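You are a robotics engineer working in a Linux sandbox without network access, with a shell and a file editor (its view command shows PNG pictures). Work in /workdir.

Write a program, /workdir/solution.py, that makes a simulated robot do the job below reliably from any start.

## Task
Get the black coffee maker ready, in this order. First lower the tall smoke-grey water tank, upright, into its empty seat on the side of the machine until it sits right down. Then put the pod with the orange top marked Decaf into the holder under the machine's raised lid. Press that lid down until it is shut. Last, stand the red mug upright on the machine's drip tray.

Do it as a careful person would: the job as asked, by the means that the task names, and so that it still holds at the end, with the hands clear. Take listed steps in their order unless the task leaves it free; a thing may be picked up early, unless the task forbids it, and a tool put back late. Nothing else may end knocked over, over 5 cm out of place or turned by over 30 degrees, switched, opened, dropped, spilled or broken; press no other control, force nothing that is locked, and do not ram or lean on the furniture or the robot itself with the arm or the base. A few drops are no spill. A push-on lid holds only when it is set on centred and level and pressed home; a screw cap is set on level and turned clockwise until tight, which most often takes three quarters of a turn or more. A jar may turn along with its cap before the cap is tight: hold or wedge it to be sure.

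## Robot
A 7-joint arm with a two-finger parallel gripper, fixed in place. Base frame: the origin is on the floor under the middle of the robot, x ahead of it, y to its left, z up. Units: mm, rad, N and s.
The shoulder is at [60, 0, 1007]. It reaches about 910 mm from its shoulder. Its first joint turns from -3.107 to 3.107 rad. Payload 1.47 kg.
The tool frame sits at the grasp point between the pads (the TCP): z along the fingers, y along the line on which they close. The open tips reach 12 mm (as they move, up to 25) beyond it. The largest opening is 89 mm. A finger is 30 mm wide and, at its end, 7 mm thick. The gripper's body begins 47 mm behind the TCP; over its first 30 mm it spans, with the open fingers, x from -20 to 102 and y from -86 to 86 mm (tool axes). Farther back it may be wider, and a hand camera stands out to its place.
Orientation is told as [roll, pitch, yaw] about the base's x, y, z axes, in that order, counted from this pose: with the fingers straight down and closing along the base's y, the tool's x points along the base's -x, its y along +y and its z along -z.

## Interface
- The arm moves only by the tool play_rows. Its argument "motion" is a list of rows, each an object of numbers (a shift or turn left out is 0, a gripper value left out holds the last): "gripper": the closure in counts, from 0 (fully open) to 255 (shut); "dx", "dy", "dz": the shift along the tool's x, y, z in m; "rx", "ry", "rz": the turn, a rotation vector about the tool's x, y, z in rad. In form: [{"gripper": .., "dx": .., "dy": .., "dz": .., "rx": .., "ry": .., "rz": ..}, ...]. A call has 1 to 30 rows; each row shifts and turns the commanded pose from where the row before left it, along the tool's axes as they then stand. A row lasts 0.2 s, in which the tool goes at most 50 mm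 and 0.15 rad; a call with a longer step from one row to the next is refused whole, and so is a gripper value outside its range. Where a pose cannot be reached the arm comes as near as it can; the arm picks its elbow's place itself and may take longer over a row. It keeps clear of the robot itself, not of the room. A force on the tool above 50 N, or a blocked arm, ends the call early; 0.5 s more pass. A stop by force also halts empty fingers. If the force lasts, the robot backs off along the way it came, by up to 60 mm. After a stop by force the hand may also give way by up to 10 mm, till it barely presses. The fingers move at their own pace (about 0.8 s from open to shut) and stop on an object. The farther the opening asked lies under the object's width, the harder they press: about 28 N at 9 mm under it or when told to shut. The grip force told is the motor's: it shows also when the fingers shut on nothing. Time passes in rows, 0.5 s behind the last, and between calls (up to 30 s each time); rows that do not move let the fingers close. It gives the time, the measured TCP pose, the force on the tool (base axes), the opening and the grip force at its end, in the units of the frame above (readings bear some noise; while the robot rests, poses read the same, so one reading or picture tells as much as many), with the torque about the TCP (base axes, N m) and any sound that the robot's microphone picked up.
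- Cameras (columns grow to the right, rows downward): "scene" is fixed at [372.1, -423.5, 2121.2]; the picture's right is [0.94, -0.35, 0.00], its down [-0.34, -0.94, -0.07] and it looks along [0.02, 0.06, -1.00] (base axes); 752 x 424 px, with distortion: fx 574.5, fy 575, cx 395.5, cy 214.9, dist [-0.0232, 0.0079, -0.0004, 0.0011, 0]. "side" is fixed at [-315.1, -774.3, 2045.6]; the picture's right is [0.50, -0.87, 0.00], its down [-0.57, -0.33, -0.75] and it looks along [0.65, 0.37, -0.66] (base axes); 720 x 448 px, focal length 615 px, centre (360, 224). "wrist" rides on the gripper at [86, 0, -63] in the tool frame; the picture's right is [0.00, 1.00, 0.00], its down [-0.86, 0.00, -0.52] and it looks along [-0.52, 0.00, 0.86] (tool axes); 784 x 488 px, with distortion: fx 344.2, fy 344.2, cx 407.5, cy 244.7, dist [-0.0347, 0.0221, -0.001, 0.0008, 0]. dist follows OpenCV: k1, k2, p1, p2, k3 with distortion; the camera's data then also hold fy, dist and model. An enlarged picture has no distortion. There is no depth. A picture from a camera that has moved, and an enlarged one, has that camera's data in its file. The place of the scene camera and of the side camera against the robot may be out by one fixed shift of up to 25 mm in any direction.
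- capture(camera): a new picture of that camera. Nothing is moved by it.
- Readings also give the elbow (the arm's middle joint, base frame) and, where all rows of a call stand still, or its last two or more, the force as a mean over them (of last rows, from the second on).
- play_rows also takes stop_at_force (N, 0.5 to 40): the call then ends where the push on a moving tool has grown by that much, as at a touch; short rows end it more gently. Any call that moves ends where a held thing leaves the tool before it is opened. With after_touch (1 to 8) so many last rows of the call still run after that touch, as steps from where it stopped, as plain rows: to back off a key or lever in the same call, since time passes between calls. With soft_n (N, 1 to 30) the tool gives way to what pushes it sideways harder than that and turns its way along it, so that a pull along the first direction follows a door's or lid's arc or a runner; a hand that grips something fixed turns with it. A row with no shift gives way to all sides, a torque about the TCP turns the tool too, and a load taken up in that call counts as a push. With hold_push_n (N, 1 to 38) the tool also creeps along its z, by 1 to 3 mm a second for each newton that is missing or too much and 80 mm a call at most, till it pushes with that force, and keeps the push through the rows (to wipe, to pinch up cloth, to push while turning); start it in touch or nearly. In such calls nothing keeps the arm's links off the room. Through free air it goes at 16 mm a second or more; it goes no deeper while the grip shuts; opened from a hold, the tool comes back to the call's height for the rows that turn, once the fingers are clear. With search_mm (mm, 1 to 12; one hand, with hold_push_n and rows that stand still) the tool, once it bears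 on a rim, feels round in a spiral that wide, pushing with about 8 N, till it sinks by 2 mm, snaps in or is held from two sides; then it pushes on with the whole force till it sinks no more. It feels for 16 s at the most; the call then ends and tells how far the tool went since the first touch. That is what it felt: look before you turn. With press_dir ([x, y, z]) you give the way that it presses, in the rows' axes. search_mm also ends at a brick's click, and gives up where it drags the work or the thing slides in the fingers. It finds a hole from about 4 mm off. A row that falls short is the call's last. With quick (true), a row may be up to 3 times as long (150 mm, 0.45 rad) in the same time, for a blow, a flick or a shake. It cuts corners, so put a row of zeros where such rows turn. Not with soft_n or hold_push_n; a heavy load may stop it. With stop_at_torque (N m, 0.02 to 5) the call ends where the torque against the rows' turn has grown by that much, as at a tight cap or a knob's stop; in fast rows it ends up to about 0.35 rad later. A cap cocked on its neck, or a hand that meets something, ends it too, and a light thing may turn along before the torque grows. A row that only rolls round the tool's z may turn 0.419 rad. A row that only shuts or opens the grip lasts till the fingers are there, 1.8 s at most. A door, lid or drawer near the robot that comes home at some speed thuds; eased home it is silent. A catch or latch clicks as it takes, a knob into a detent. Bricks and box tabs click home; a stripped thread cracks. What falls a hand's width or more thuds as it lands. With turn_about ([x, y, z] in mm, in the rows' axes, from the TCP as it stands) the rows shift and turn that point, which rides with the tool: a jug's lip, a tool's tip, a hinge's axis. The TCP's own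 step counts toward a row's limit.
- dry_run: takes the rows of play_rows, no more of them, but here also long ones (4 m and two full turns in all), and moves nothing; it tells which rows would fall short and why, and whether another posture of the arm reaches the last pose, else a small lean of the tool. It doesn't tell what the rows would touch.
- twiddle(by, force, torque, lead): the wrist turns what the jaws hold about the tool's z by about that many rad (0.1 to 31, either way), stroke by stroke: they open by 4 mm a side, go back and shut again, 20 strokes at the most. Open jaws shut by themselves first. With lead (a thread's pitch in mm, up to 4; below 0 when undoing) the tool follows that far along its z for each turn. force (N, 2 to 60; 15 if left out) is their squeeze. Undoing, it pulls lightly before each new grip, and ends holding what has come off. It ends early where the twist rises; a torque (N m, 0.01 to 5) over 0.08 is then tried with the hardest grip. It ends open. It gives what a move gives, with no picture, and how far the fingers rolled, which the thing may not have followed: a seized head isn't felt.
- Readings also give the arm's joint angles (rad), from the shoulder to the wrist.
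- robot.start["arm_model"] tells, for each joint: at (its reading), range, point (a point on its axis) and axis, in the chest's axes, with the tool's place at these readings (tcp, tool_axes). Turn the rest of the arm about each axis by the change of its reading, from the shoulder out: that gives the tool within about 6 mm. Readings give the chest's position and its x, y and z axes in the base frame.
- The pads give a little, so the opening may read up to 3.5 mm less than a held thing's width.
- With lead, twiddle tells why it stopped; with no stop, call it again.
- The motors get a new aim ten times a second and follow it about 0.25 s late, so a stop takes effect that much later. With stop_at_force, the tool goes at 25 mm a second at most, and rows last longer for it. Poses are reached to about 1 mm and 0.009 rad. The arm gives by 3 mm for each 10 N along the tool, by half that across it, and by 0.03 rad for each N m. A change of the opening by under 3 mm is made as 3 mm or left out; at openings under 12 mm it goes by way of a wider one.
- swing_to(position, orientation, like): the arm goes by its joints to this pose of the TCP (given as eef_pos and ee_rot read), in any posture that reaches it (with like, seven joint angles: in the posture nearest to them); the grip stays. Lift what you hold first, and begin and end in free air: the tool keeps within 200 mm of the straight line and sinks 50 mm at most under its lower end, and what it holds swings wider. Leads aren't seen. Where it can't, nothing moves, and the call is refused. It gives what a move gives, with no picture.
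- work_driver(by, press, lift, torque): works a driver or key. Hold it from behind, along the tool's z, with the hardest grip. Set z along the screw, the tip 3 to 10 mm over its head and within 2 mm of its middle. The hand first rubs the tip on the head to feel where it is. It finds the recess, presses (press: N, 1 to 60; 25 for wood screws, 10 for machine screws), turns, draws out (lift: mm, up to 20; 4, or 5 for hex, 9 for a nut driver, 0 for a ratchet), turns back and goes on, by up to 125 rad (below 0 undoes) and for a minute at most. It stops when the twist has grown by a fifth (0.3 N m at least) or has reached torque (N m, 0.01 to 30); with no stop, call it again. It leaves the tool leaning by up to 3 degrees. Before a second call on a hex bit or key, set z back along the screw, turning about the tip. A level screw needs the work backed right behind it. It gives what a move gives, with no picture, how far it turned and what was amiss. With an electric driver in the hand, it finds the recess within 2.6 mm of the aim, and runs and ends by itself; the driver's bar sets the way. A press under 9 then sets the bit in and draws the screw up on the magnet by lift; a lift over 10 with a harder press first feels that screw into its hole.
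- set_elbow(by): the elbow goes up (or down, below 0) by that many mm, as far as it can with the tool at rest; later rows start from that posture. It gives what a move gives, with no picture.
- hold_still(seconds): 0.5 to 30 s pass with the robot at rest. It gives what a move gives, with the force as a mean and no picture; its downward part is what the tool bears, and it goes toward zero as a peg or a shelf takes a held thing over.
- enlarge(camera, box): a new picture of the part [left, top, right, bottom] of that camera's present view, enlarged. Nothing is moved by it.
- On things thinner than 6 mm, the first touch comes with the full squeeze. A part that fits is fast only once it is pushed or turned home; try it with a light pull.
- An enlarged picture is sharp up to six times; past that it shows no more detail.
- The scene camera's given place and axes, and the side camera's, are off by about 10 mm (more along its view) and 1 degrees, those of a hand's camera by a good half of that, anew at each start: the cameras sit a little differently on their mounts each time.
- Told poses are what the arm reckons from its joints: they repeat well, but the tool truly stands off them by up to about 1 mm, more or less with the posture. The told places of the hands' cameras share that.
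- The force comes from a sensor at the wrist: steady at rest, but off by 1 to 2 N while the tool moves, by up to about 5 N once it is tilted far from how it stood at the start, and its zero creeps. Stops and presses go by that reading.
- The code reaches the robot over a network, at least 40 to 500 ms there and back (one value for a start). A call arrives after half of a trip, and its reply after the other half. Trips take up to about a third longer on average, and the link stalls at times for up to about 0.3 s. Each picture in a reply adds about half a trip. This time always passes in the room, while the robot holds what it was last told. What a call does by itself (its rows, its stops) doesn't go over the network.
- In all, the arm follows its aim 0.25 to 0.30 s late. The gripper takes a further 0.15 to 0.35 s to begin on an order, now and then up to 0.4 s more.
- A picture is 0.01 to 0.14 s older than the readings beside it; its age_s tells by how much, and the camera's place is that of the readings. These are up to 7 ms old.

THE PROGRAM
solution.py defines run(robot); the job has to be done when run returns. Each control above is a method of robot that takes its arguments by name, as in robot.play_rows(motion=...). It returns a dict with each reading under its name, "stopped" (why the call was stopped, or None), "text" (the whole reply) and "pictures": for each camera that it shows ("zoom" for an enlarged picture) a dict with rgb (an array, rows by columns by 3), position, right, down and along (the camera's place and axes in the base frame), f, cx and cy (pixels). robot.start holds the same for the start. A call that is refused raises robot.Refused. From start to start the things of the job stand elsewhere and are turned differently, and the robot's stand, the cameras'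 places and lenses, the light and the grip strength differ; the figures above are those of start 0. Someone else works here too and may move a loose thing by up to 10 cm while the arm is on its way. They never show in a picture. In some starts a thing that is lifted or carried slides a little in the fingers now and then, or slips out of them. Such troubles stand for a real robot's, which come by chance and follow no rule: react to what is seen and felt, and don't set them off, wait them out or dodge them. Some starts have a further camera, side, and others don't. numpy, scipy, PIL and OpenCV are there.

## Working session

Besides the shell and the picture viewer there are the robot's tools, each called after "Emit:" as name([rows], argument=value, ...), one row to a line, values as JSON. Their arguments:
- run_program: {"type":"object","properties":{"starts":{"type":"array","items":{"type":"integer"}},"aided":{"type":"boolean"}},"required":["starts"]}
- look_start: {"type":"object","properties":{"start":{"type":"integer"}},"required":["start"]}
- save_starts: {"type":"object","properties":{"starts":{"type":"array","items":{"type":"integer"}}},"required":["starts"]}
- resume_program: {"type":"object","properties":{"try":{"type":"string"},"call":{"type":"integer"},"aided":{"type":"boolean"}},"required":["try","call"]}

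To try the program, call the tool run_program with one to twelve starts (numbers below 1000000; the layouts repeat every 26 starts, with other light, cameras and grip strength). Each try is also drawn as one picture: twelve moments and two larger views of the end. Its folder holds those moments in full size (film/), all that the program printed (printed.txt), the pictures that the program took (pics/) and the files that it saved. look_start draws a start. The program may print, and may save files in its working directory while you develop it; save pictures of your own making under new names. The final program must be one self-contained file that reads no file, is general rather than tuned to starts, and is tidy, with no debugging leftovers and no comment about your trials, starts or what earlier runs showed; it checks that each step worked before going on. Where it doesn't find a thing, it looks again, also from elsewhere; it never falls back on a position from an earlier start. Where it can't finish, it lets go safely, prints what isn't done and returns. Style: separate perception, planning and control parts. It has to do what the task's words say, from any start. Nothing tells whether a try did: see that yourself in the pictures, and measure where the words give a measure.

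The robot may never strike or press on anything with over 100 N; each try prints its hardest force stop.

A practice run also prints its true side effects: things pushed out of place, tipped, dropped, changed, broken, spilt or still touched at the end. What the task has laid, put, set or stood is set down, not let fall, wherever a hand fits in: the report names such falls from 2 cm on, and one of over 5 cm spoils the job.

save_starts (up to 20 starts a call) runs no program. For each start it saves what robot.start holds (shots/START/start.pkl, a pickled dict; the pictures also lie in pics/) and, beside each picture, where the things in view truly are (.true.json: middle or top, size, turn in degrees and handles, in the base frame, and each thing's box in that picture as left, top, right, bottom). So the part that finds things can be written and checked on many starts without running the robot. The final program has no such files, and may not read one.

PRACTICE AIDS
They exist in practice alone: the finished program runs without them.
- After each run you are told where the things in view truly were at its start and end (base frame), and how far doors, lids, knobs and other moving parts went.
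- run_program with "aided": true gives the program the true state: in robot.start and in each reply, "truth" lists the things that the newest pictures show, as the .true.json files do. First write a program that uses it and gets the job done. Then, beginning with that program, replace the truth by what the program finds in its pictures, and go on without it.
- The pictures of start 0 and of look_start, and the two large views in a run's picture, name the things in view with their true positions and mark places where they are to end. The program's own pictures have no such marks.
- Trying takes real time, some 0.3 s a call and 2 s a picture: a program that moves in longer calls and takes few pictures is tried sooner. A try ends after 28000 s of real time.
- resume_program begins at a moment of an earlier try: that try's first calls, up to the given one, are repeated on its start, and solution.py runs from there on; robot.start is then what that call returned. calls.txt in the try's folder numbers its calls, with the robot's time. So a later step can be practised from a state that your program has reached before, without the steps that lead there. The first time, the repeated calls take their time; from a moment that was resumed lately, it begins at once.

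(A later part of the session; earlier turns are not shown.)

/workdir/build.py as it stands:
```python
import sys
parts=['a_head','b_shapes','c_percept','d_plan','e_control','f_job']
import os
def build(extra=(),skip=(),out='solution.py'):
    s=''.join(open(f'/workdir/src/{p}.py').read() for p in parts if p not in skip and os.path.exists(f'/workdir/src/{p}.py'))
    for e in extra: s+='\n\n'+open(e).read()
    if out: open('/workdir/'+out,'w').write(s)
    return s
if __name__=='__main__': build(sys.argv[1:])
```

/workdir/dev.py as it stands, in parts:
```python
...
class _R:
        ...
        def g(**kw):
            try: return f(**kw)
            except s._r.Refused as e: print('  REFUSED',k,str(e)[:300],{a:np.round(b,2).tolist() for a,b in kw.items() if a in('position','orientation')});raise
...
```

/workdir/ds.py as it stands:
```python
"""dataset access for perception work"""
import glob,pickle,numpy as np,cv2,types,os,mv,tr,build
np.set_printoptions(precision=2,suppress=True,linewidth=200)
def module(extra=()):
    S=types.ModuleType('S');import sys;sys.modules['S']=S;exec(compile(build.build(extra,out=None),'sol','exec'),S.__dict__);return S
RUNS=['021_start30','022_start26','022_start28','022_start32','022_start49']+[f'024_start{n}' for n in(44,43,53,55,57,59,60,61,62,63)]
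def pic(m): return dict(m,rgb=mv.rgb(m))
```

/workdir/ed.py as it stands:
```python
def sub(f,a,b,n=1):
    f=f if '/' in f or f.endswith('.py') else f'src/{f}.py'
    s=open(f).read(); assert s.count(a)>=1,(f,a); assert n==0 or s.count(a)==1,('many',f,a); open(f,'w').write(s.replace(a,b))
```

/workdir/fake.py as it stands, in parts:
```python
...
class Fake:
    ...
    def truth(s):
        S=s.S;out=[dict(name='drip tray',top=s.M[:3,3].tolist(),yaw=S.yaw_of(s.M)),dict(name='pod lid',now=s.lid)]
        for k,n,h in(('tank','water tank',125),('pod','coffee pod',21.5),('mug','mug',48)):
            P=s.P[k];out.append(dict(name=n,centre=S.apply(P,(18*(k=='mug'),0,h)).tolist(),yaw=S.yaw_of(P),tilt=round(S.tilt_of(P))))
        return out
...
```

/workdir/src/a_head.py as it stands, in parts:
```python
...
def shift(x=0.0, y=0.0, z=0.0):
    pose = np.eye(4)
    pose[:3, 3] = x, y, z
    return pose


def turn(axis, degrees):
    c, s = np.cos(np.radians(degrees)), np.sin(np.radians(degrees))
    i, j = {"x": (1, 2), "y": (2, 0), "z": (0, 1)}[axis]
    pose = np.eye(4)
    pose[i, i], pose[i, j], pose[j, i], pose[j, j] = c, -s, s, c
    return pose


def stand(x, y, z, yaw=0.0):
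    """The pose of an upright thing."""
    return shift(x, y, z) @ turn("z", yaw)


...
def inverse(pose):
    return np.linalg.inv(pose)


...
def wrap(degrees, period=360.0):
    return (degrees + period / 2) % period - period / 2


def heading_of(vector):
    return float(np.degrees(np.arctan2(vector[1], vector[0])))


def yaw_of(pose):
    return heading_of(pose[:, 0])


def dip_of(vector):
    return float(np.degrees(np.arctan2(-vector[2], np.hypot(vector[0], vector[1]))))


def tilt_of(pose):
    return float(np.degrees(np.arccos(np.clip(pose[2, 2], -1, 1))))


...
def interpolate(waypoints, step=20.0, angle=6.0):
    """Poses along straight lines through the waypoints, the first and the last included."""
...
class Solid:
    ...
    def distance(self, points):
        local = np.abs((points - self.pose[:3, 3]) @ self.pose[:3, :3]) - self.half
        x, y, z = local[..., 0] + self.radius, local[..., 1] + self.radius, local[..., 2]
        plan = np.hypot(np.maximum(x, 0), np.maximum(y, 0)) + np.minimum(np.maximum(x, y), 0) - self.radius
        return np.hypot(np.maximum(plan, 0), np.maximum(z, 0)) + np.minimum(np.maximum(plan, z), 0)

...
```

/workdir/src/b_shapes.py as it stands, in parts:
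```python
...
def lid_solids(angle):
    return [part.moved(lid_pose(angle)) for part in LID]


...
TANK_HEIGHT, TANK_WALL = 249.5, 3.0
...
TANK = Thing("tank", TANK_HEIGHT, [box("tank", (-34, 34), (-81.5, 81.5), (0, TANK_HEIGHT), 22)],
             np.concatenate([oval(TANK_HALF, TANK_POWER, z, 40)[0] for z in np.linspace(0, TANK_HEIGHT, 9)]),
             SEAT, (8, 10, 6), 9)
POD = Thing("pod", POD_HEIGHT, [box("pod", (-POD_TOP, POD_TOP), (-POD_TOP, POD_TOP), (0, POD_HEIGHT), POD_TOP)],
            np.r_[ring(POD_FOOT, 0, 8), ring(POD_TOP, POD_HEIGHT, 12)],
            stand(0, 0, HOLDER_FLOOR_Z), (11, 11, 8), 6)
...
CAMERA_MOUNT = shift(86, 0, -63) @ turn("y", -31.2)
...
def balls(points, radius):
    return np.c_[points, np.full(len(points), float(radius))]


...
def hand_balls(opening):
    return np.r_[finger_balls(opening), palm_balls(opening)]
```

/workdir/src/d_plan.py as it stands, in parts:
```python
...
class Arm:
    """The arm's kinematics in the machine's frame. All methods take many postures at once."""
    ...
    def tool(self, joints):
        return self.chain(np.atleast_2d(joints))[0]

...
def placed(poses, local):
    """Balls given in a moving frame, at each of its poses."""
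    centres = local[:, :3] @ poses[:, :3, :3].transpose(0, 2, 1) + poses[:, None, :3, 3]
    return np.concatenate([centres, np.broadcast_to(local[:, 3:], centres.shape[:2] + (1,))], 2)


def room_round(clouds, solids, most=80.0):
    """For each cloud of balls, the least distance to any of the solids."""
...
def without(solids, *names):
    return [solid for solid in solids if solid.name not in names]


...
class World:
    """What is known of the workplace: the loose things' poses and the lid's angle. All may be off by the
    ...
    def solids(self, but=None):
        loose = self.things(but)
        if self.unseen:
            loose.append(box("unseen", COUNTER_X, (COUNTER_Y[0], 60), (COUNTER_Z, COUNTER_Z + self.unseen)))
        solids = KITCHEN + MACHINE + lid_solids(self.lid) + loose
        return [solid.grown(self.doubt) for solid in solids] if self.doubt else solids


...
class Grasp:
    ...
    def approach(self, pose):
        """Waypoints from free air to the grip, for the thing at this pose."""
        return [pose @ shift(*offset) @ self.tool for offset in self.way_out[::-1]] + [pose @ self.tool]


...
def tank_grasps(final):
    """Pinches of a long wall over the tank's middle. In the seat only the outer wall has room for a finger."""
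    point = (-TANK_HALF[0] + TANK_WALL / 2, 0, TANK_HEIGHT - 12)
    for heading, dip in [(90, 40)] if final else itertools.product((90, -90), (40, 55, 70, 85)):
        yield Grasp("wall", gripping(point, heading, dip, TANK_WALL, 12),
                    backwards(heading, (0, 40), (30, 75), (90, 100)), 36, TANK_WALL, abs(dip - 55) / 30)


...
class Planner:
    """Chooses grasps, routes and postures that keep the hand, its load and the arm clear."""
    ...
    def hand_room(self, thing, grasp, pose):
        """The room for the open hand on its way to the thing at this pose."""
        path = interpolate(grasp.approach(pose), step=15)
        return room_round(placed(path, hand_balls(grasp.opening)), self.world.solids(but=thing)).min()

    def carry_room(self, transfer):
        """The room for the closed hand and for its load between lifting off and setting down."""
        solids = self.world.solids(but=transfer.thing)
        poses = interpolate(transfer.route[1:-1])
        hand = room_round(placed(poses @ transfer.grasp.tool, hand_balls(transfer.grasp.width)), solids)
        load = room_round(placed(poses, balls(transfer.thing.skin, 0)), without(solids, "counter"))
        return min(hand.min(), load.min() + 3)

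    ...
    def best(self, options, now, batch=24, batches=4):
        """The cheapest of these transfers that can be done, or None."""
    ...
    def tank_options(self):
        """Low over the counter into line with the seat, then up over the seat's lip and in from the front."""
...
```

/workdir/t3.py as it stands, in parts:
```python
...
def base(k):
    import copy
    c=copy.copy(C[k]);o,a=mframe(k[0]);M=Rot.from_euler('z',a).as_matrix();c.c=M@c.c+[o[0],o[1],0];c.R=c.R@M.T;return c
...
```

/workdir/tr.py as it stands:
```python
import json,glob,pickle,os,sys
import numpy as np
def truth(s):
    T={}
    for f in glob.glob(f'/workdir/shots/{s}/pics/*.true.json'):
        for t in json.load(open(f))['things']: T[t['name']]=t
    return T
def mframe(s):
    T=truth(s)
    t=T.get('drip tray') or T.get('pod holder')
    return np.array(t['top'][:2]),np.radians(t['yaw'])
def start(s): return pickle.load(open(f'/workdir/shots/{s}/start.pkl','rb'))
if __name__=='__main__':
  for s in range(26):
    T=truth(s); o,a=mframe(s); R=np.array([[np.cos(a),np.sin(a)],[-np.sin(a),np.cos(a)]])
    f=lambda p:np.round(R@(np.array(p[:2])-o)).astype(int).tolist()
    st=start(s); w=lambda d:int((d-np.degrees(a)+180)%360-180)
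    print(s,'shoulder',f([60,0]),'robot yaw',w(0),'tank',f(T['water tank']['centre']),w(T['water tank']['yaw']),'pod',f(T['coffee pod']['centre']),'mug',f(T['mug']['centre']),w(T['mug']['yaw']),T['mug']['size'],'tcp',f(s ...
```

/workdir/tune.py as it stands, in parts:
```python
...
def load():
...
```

```bash
cd /workdir && cat fall.sh fake.py; cat t4.py | head -30
```

```text
export OMP_NUM_THREADS=1 OPENBLAS_NUM_THREADS=1
python3 fake.py "range(0,26,2)" > /tmp/fa.txt 2>&1 & python3 fake.py "range(1,26,2)" > /tmp/fb.txt 2>&1; wait
cat /tmp/fa.txt /tmp/fb.txt | grep -v "^press\|is ready" | sed 's/\[[^]]*915\. *\]//g' | awk '/^[0-9]/{print $0 " <- " a; a=""; next}{a=a $0 "|"}' | sort -n | sed "s/(5.9, 'palm t[0-9]* body[^)]*)//"
"""kinematic stand-in for the robot (no pictures)"""
import numpy as np,pickle,copy
from scipy.spatial.transform import Rotation
import tr
class Fake:
    class Refused(Exception): pass
    def __init__(s,S,n,layout=None):
        s.S=S;st=tr.start(n);s.arm=S.Arm(st,np.eye(4));s.q=np.array(st['joint angles']);s.T=s.arm.tool(s.q)[0];s.t=0;s.w=89.;s.calls=0
        T=tr.truth(n);o,a=tr.mframe(n);s.M=S.stand(*o,0,np.degrees(a));P=lambda k:S.stand(*T[k]['centre'][:2],915,T[k]['yaw'])
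        s.P=dict(tank=P('water tank'),pod=P('coffee pod'),mug=P('mug')@S.shift(-18))
        for k,v in (layout or {}).items(): s.P[k]=s.M@v
        s.lid=61.9;s.held=None;s.f=np.zeros(3);s.heard=None;s.press=0;s.worst=(99,'');s.marm=S.Arm(st,S.inverse(s.M));s.hook=None
        s.start=dict(st,**s.reply())
    def truth(s):
        S=s.S;out=[dict(name='drip tray',top=s.M[:3,3].tolist(),yaw=S.yaw_of(s.M)),dict(name='pod lid',now=s.lid)]
        for k,n,h in(('tank','water tank',125),('pod','coffee pod',21.5),('mug','mug',48)):
            P=s.P[k];out.append(dict(name=n,centre=S.apply(P,(18*(k=='mug'),0,h)).tolist(),yaw=S.yaw_of(P),tilt=round(S.tilt_of(P))))
        return out
    def reply(s,stopped=None):
        s.calls+=1;T=s.arm.tool(s.q)[0];s.t+=.7
        r={'t':round(s.t,1),'eef_pos':T[:3,3].tolist(),'ee_rot':Rotation.from_matrix(T[:3,:3]@s.S.FINGERS_DOWN).as_euler('xyz').tolist(),'force':(s.f+(0,0,-dict(tank=8.6,pod=.2,mug=3.2)[s.held[0]] if s.held else 0)).tolist(),'wrist_torque':[0,0,0],'gripper_width':s.w,'grasp_force':0,'joint angles':s.q.tolist(),'stopped':stopped,'text':'','truth':s.truth()}
        if s.heard: r['heard']=s.heard;s.heard=None
        return r
    def check(s,q):
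        S=s.S;m=S.inverse(s.M);w=S.World({k:m@v for k,v in s.P.items() if not(s.held and s.held[0]==k)},s.lid);sol=w.solids();sol=S.without(sol,'tank') if 30<s.w<40 or s.w<4 else sol
        T=s.marm.tool(q);a=s.marm.clearance(q,sol).min();h=S.room_round(S.placed(T,S.palm_balls(s.w)),sol).min()
        if min(a,h)<s.worst[0]:
            who=min(sol,key=lambda x:min(S.room_round(S.placed(T,S.palm_balls(s.w)),[x]).min(),s.marm.clearance(q,[x]).min())).name
            s.worst=(round(float(min(a,h)),1),f'{"arm" if a<h else "palm"} t{s.t:.0f} {who} lid{s.lid:.0f} w{s.w:.0f} {T[-1,:3,3].round()}')
    def play_rows(s,motion,stop_at_force=None,**kw):
        S=s.S;assert 1<=len(motion)<=30;Q=[];stopped=None
        for r in motion:
            v=np.array([r.get(k,0) for k in('rx','ry','rz','dx','dy','dz')]);assert np.linalg.norm(v[3:])<=.0501 and np.linalg.norm(v[:3])<=.1501,v
            v[3:]*=1000;T=s.T@S.twist(v);s.t+=.2
            if s.held:
                P=T@s.held[1];p=(S.inverse(s.M)@P)[:3,3]
                floor=1130 if max(abs(p[0]),abs(p[1]))<12 and p[2]>1100 else 935 if (abs(p[0])<73 and abs(p[1])<62) or (p[0]<-80 and p[1]>70) else 915
                if p[2]<floor-.01 and stop_at_force: T=S.shift(z=floor-p[2])@T;stopped='stopped in row 1: the force on the tool changed by as much as was asked'
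                s.P[s.held[0]]=T@s.held[1]
            elif s.w<2:
                m=S.inverse(s.M);pts=S.placed((m@T)[None],S.finger_balls(0))
                while s.lid>2.5 and S.room_round(pts,S.lid_solids(s.lid))[0]<0: s.lid=max(2.5,s.lid-1)
                d=S.room_round(pts,S.lid_solids(s.lid))[0];s.f=np.array([0,0,max(0,-d)*6])
                if d<-4 and s.lid>0: s.lid=0;s.heard='click'
            s.T=T
            for i in range(4): c,e=s.arm.step(s.q[None],T[None]);s.q=np.clip(s.q+c[0],s.arm.limits[:,0]-.12,s.arm.limits[:,1]+.12)
            Q.append(s.q)
            if e[0]>3: stopped='a row fell short';s.T=s.arm.tool(s.q)[0];print('FAKE short',e)
            if 'gripper' in r:
                w=89*(1-r['gripper']/255)
                if s.held and w>s.w: s.held=None
                if s.held is None:
                    if w<s.w:
                        for k,th in(('tank',S.TANK),('pod',S.POD),('mug',S.MUG)):
                            if S.room_round(S.placed(T[None],np.array([[0,0,10.,0]])),th.at(s.P[k]))[0]<6:
                                ww=3 if k=='tank' else 46 if k=='pod' else 82 if s.w>80 else 11 if s.w>40 else 4
                                if w<ww: w=ww;s.held=(k,S.inverse(T)@s.P[k])
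                    s.w=w
            if stopped: break
        s.check(np.array(Q))
        if s.hook: s.hook(s)
        return s.reply(stopped)
    def swing_to(s,position,orientation,like):
        s.check(np.linspace(s.q,like,20));s.q=np.array(like);s.T=s.arm.tool(s.q)[0];s.t+=1.5;s.swings=getattr(s,"swings",0)+1
        if s.hook: s.hook(s)
        return s.reply()
    def hold_still(s,seconds): return s.reply()
    def capture(s,camera): return dict(s.reply(),pictures={camera:dict(rgb=0)})
    def enlarge(s,camera,box): return dict(s.reply(),pictures={'zoom':dict(rgb=0)})
if __name__=='__main__':
    import sys,os,importlib;S=importlib.import_module('solution');os.makedirs('/tmp/f',exist_ok=True);os.chdir('/tmp/f')
    for n in eval(sys.argv[1]): f=Fake(S,n);S.run(f);print(n,f.worst,f.calls,round(f.t),"swings",getattr(f,"swings",0))
import build,time,sys
build.build(out='sol_dev.py')
from sol_dev import *
from tr import *
np.set_printoptions(precision=2,suppress=True,linewidth=200)
def setup(s):
    st=start(s);T=truth(s);o,a=mframe(s);base=inverse(stand(*o,0,np.degrees(a)))
    w=World(lid=62.)
    P=lambda n:base@stand(*T[n]['centre'][:2],915,T[n]['yaw'])
    w.poses=dict(tank=P('water tank'),pod=P('coffee pod'),mug=P('mug')@shift(-18))
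    return st,Planner(Arm(st,base),w)
def whole(pl,q):
    out=[];ok=True
    for th in (TANK,POD,MUG):
      for k in range(3):
        t=time.time();b=pl.transfer(th,q)
        if b is None: out.append(f'{th.name} NONE');ok=False;break
        li=pl.open_space(b.joints,b.grasp.opening,True);w=pl.way(pl.open_space(q,b.grasp.opening,False),li,b.grasp.opening);g=b.route[0]@b.grasp.tool
        out.append(f'{"" if b.final else "*"}{b.grasp.kind} c{b.cost:.0f} h{heading_of(g[:,2]):.0f} d{dip_of(g[:,2]):.0f} w{w and len(w)}{"" if pl.arm.sure(li[None])[0] else "?"} {time.time()-t:.0f}s')
        q=pl.arm.follow(b.joints[None],b.path()[None])[0][0,-1];pl.world.poses[th.name]=b.route[-1]
        if b.final: break
      else: ok=False
      if th is TANK: pl.world.poses['tank']=SEAT
      if th is POD:
        del pl.world.poses['pod'];j,down,o=pl.lid_stroke(98,q)
        if j is None: out.append('lid NONE');ok=False
        else:
            j0=pl.open_space(j,0,True);w=pl.way(pl.open_space(q,0,False),j0,0);out.append(f'lid h{heading_of(down[0][:,2]):.0f} d{dip_of(down[0][:,2]):.0f} w{w and len(w)}{"" if pl.arm.sure(j0[None])[0] else "?"}');q=pl.arm.follow(j[None],interpolate(down+o)[None])[0][0,-1]
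        pl.world.lid=0
    return ok,' | '.join(out)
```

```bash
cd /workdir && cat > fstub.py <<'E'
np.set_printoptions(precision=1,suppress=True,linewidth=200)
class _V:
    def __init__(s,eye): s.eye=eye
class Sight:
    def __init__(s,robot,hand,world): s.robot,s.hand,s.world=robot,hand,world;s.true=inverse(robot.M)
    def T(s,thing,guess=None):
        P=s.true@s.robot.P[thing.name]
        if guess is None or tilt_of(P)>30: return P
        d=yaw_of(guess)-yaw_of(P);return P@turn('z',d if thing is POD else 180*(abs(wrap(d))>90) if thing is TANK else 0)
    def wrist(s): return _V((s.hand.tool@CAMERA_MOUNT)[:3,3])
    def machine_roughly(s): s.world.lid=62.;return shift(15,-20,0)@s.true
    def machine_closely(s,v): return s.true
    def update_from_above(s,things):
        for t in things: s.update(t,None)
    def update(s,thing,views): s.world.poses[thing.name]=s.T(thing,s.world.poses.get(thing.name));return True
    def measure(s,thing,guess,v): return s.T(thing,guess)
    def in_hand(s,thing,guess): return None
    def lid_angle(s,v): return s.robot.lid
_tr=Planner.transfer
def _transfer(s,thing,now):
    b=_tr(s,thing,now)
    if b: g=b.route[0]@b.grasp.tool;print(f'{b.thing.name}:{"" if b.final else "*"}{b.grasp.kind} c{b.cost:.0f} h{heading_of(g[:,2]):.0f} d{dip_of(g[:,2]):.0f}')
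    return b
Planner.transfer=_transfer
E
sed -i "s/import sys,os,importlib;S=importlib.import_module('solution');/import sys,os,ds;S=ds.module(['fstub.py']);/" fake.py
cat > t7.py <<'E'
import ds,tr,numpy as np
S=ds.module();import sys
for s in eval(sys.argv[1]):
    st=tr.start(s);T=tr.truth(s);o,a=tr.mframe(s);base=S.inverse(S.stand(*o,0,np.degrees(a)));w=S.World(lid=61.);P=lambda n:base@S.stand(*T[n]['centre'][:2],915,T[n]['yaw'])
    w.poses=dict(tank=P('water tank'),pod=P('coffee pod'),mug=P('mug')@S.shift(-18));pl=S.Planner(S.Arm(st,base),w)
    for o in sorted(pl.tank_options(),key=lambda o:o.cost)[:2]:
        poses=S.interpolate(o.route[1:-1]);print(s,round(o.cost,1),'start',pl.hand_room(S.TANK,o.grasp,o.route[0]).round(1),'end',pl.hand_room(S.TANK,o.grasp,o.route[-1]).round(1),'carry',pl.carry_room(o).round(1),
          sorted((round(S.room_round(S.placed(poses,S.balls(S.TANK.skin,0)),[x]).min(),1),x.name) for x in S.without(w.solids(S.TANK),'counter'))[:3])
E
OMP_NUM_THREADS=1 python3 t7.py "[12,0]"
```

```text
12 1.1 start 39.2 end 0.9 carry 4.1 [(np.float64(1.1), 'head'), (np.float64(1.6), 'tray'), (np.float64(2.4), 'head')]
12 1.7 start 39.2 end 0.9 carry 4.1 [(np.float64(1.1), 'head'), (np.float64(1.6), 'tray'), (np.float64(2.4), 'head')]
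0 1.0 start 39.3 end 0.9 carry 4.5 [(np.float64(1.5), 'head'), (np.float64(2.0), 'tray'), (np.float64(2.7), 'head')]
0 1.6 start 39.3 end 0.9 carry 4.5 [(np.float64(1.5), 'head'), (np.float64(2.0), 'tray'), (np.float64(2.7), 'head')]
```

```bash
cd /workdir && cat > /tmp/x.py <<'E'
import ds,numpy as np
S=ds.module();g=next(S.tank_grasps(True))
for op in (36,30,24,18,3):
    path=S.interpolate(g.approach(S.SEAT),step=5);B=S.hand_balls(op);C=S.placed(path,B);best=[]
    for s in S.MACHINE+S.lid_solids(61)+S.KITCHEN:
        d=s.distance(C[:,:,:3])-C[:,:,3];i,j=np.unravel_index(d.argmin(),d.shape);best.append((round(d.min(),1),s.name,B[j].round().tolist(),C[i,j,:3].round().tolist()))
    print(op,sorted(best)[:2])
E
PYTHONPATH=. python3 /tmp/x.py; grep -n "box(\"body\"" src_bak1/b_shapes.py
```

```text
19:    box("body", (-75, 75), (66, 242), (935, 1210)),Traceback (most recent call last):
  File "/tmp/x.py", line 1, in <module>
    import ds,numpy as np
  File "/workdir/ds.py", line 2, in <module>
    import glob,pickle,numpy as np,cv2,types,os,mv,tr,build
ModuleNotFoundError: No module named 'cv2'
```

```bash
cd /workdir && echo $PYTHONPATH; cp /tmp/x.py x.py; python3 x.py
```

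```text
36 [(np.float64(0.9), 'body', [0.0, 62.0, -54.0, 9.0], [-89.0, 106.0, 1215.0]), (np.float64(13.4), 'cabinet', [96.0, 13.0, -66.0, 0.0], [-138.0, 159.0, 1336.0])]
30 [(np.float64(2.5), 'body', [0.0, 60.0, -52.0, 9.0], [-91.0, 108.0, 1214.0]), (np.float64(13.4), 'cabinet', [96.0, 13.0, -66.0, 0.0], [-138.0, 159.0, 1336.0])]
24 [(np.float64(4.4), 'body', [0.0, 57.0, -51.0, 9.0], [-93.0, 109.0, 1213.0]), (np.float64(13.4), 'cabinet', [96.0, 13.0, -66.0, 0.0], [-138.0, 159.0, 1336.0])]
18 [(np.float64(6.5), 'body', [0.0, 55.0, -50.0, 9.0], [-95.0, 109.0, 1212.0]), (np.float64(13.4), 'cabinet', [96.0, 13.0, -66.0, 0.0], [-138.0, 159.0, 1336.0])]
3 [(np.float64(12.2), 'body', [0.0, 49.0, -47.0, 9.0], [-101.0, 111.0, 1211.0]), (np.float64(13.4), 'cabinet', [96.0, 13.0, -66.0, 0.0], [-138.0, 159.0, 1336.0])]
```

```bash
cd /workdir && python3 - <<'E'
from ed import sub
sub('d_plan','(90, 100)), 36, TANK_WALL','(90, 100)), 22, TANK_WALL')
sub('d_plan','''        return min(hand.min(), load.min() + 3)''','''        return min(hand.min(), load.min() + max(3, 4 - load[0]))''')
sub('fake.py','if 30<s.w<40 or s.w<4','if 18<s.w<26 or s.w<4')
sub('fake.py','11 if s.w>40 else 4','11')
E
time bash fall.sh
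```

```text
0 (5.1, 'palm t66 body lid62 w22 [-150.  147. 1181.]') 88 164 swings 9 <- tank:wall c8 h90 d40|pod:top c11 h81 d18|mug:handle c5 h45 d30|
1 (5.1, 'palm t41 body lid62 w22 [-150.  147. 1181.]') 74 137 swings 1 <- tank:wall c8 h90 d40|pod:top c9 h89 d18|mug:body c6 h75 d8|
2 (5.1, 'palm t37 body lid62 w22 [-150.  147. 1181.]') 93 156 swings 2 <- tank:wall c9 h90 d40|pod:top c8 h82 d18|mug:*brim c8 h60 d12|mug:handle c4 h45 d30|
3 (5.1, 'palm t37 body lid62 w22 [-150.  147. 1181.]') 72 131 swings 0 <- tank:wall c9 h90 d40|pod:top c8 h66 d18|mug:body c6 h79 d8|
4 (5.1, 'palm t44 body lid62 w22 [-150.  147. 1181.]') 94 166 swings 3 <- tank:wall c8 h90 d40|pod:top c8 h79 d18|mug:*bar c15 h3 d25|mug:handle c4 h45 d30|
5 (5.1, 'palm t128 mug lid0 w89 [ 167. -140.  971.]') 90 163 swings 0 <- tank:wall c8 h90 d40|pod:top c8 h79 d18|mug:*body c4 h44 d14|mug:body c5 h75 d8|
6 (5.1, 'palm t54 body lid62 w22 [-151.  147. 1181.]') 80 151 swings 4 <- tank:wall c14 h1 d40|pod:top c9 h48 d18|mug:body c5 h67 d8|
7 (5.1, 'palm t55 body lid62 w22 [-150.  147. 1181.]') 84 156 swings 5 <- tank:wall c8 h90 d40|pod:top c8 h88 d18|mug:body c5 h79 d8|
8 (5.1, 'palm t53 body lid62 w22 [-150.  147. 1181.]') 80 146 swings 2 <- tank:wall c8 h90 d40|pod:top c9 h87 d18|mug:handle c5 h62 d30|
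9 (5.1, 'palm t43 body lid62 w22 [-151.  147. 1181.]') 85 150 swings 9 <- tank:wall c14 h90 d40|pod:top c9 h109 d18|mug:handle c5 h80 d30|
10 (5.1, 'palm t46 body lid62 w22 [-150.  147. 1181.]') 76 140 swings 2 <- tank:wall c8 h90 d40|pod:top c8 h83 d18|mug:body c6 h46 d8|
11 (5.1, 'palm t55 body lid62 w22 [-150.  147. 1181.]') 100 177 swings 5 <- tank:wall c8 h90 d40|pod:top c8 h90 d18|mug:*brim c6 h78 d45|mug:handle c5 h60 d30|
12 (5.1, 'palm t41 body lid62 w22 [-150.  147. 1181.]') 73 131 swings 0 <- tank:wall c8 h90 d40|pod:top c9 h80 d18|mug:body c9 h80 d8|
13 (5.1, 'palm t44 body lid62 w22 [-150.  147. 1181.]') 74 140 swings 0 <- tank:wall c8 h90 d40|pod:top c9 h82 d18|mug:body c6 h67 d8|
14 (5.1, 'palm t41 body lid62 w22 [-150.  147. 1181.]') 77 147 swings 2 <- tank:wall c8 h90 d40|pod:top c9 h95 d18|mug:body c6 h105 d8|
15 (5.1, 'palm t44 body lid62 w22 [-150.  147. 1181.]') 101 179 swings 5 <- tank:wall c8 h90 d40|pod:top c9 h64 d18|mug:*brim c8 h70 d45|mug:handle c6 h45 d30|
16 (5.1, 'palm t55 body lid62 w22 [-150.  147. 1181.]') 84 155 swings 5 <- tank:wall c8 h90 d40|pod:top c8 h88 d18|mug:handle c5 h85 d20|
17 (5.1, 'palm t62 body lid62 w22 [-151.  147. 1181.]') 115 203 swings 6 <- tank:wall c11 h-8 d40|pod:*top c5 h41 d65|pod:top c8 h90 d18|mug:*brim c5 h29 d45|mug:handle c5 h45 d30|
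18 (5.1, 'palm t73 body lid62 w22 [-151.  147. 1181.]') 96 179 swings 16 <- tank:wall c20 h-6 d40|pod:top c9 h76 d18|mug:body c5 h67 d8|
19 (5.1, 'palm t44 body lid62 w22 [-150.  147. 1181.]') 90 163 swings 0 <- tank:wall c8 h90 d40|pod:top c8 h70 d18|mug:*brim c9 h29 d12|mug:handle c4 h45 d30|
20 (5.1, 'palm t48 body lid62 w22 [-150.  147. 1181.]') 81 145 swings 2 <- tank:wall c8 h90 d40|pod:top c8 h89 d18|mug:handle c5 h58 d30|
21 (5.1, 'palm t41 body lid62 w22 [-150.  147. 1181.]') 73 139 swings 0 <- tank:wall c8 h90 d40|pod:top c9 h83 d18|mug:body c7 h100 d8|
22 (5.1, 'palm t43 body lid62 w22 [-150.  147. 1181.]') 74 137 swings 0 <- tank:wall c7 h90 d40|pod:top c8 h77 d18|mug:body c6 h69 d8|
23 (5.1, 'palm t37 body lid62 w22 [-150.  147. 1181.]') 107 184 swings 2 <- tank:wall c9 h90 d40|pod:top c13 h39 d12|mug:*brim c11 h43 d12|mug:*brim c6 h90 d45|mug:handle c4 h60 d30|
24 (5.1, 'palm t51 body lid62 w22 [-150.  147. 1181.]') 84 155 swings 5 <- tank:wall c8 h90 d40|pod:top c9 h83 d15|mug:body c6 h60 d8|
25 (5.1, 'palm t51 body lid62 w22 [-150.  147. 1181.]') 102 176 swings 6 <- tank:wall c8 h90 d40|pod:top c9 h91 d18|mug:*brim c5 h66 d45|mug:handle c5 h75 d20|
real	2m22.959s
user	4m34.915s
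sys	0m0.151s
```

```bash
cd /workdir && sed -i "s/print(f'{thing.name}:{\"\" if b.final/print(f'{b.thing.name}:{\"\" if b.final/" dev.py && python3 build.py dev.py
```

```text
(no output)
```

Emit:
run_program(starts=[64], aided=true)

```text
start 64: the program ran to its end; ended at 222 s after 152 calls; force stops 0; side effects: none; picture: runs/026_start64/film.png
truly, at the start (base frame, mm): water tank middle [573.0, -163.0, 1040.0], turned -45.0 degrees; water tank seat top [731.0, 7.0, 935.0], turned -45.0 degrees; coffee pod middle [634.0, -286.0, 936.0], turned 155.0 degrees; pod holder top [704.0, -187.0, 1130.0], turned -45.0 degrees; pod lid middle [719.0, -172.0, 1240.0], turned to 61.9 degrees (shut 0.0, open 75.0); mug middle [772.0, -376.0, 963.0], turned 5.0 degrees; drip tray top [704.0, -187.0, 935.0], turned -45.0 degrees; whiskey glass middle [671.0, 256.0, 1260.0], turned -49.0 degrees; whiskey glass middle [600.0, 330.0, 1260.0], turned -33.0 degrees; whiskey glass middle [530.0, 400.0, 1260.0], turned -49.0 degrees; small cup button middle [778.0, -64.0, 1212.0], slid to -0.0 (shut 0.0, open 2.0); tumbler middle [640.0, 289.0, 1503.0], turned -33.0 degrees; whiskey glass middle [460.0, 474.0, 1260.0], turned -47.0 degrees; tumbler middle [580.0, 345.0, 1503.0], turned -39.0 degrees; whiskey glass middle [743.0, 330.0, 1260.0], turned -34.0 degrees; whiskey glass middle [674.0, 403.0, 1260.0], turned -42.0 degrees
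truly, at the end (base frame, mm): water tank middle [733.0, 7.0, 1060.0], turned -45.0 degrees; coffee pod middle [704.0, -188.0, 1151.0], turned 154.0 degrees; pod holder top [704.0, -187.0, 1130.0], turned -45.0 degrees; pod lid middle [701.0, -190.0, 1189.0], turned to -0.0 degrees (shut 0.0, open 75.0); mug middle [713.0, -195.0, 983.0], turned 0.0 degrees; drip tray top [704.0, -187.0, 935.0], turned -45.0 degrees; pod coffee maker middle [739.0, -96.0, 1062.0], turned -45.0 degrees; small cup button middle [778.0, -64.0, 1212.0], slid to -0.0 (shut 0.0, open 2.0); large cup button middle [827.0, -113.0, 1212.0], slid to -0.0 (shut 0.0, open 2.0); coffee pod middle [924.0, -254.0, 940.0], turned 165.0 degrees; coffee drawer middle [817.0, -184.0, 779.0], slid to 0.0 (shut 0.0, open 444.0); coffee maker power button middle [845.0, -46.0, 1212.0], slid to -0.0 (shut 0.0, open 2.0); coffee pod middle [962.0, -292.0, 940.0], turned 45.0 degrees; coffee pod middle [960.0, -218.0, 940.0], turned -155.0 degrees; coffee pod box middle [963.0, -220.0, 1035.0], turned 45.0 degrees; coffee pod middle [998.0, -256.0, 940.0], turned 85.0 degrees
truly, parts that move: pod lid turns from 0 (shut) to 75 (open) degrees: 61.9 at the start, -0 to 61.9 on the way, -0 at the end; small cup button slides from 0 (shut) to 2 (open) mm: -0 at the start, -0 to -0 on the way, -0 at the end; large cup button slides from 0 (shut) to 2 (open) mm: -0 at the start, -0 to -0 on the way, -0 at the end; coffee maker power button slides from 0 (shut) to 2 (open) mm: -0 at the start, -0 to -0 on the way, -0 at the end; disc tray slides from 0 (shut) to 135 (open) mm: 0 at the start, 0 to 0 on the way, 0 at the end; radio power button slides from 0 (shut) to 2 (open) mm: -0 at the start, -0 to -0 on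 the way, -0 at the end; coffee drawer slides from 0 (shut) to 444 (open) mm: 0 at the start, 0 to 0 on the way, 0 at the end; disc play button slides from 0 (shut) to 2 (open) mm: -0 at the start, -0 to -0 on the way, -0 at the end
  t23.7 pic5 update mug None
base error [ 0.5 -1.6] -0.08 t 23.7
tank:wall c8 h90 d40 [-110.  -75.  915.]
pod:top c8 h75 d15 [  21.  -119.1  915. ]
  t87.2 pic21 check_place pod None
  t87.2 pic21 update pod None
The pod is not where it was; looking again.
pod:top c8 h90 d18 [ -60.1 -113.   915. ]
mug:body c8 h80 d8 [169.5 -98.4 915. ]
The coffee maker is ready.
```

```bash
cd /workdir && rm -rf src_bak2 && cp -r src src_bak2
```

```text
(no output)
```

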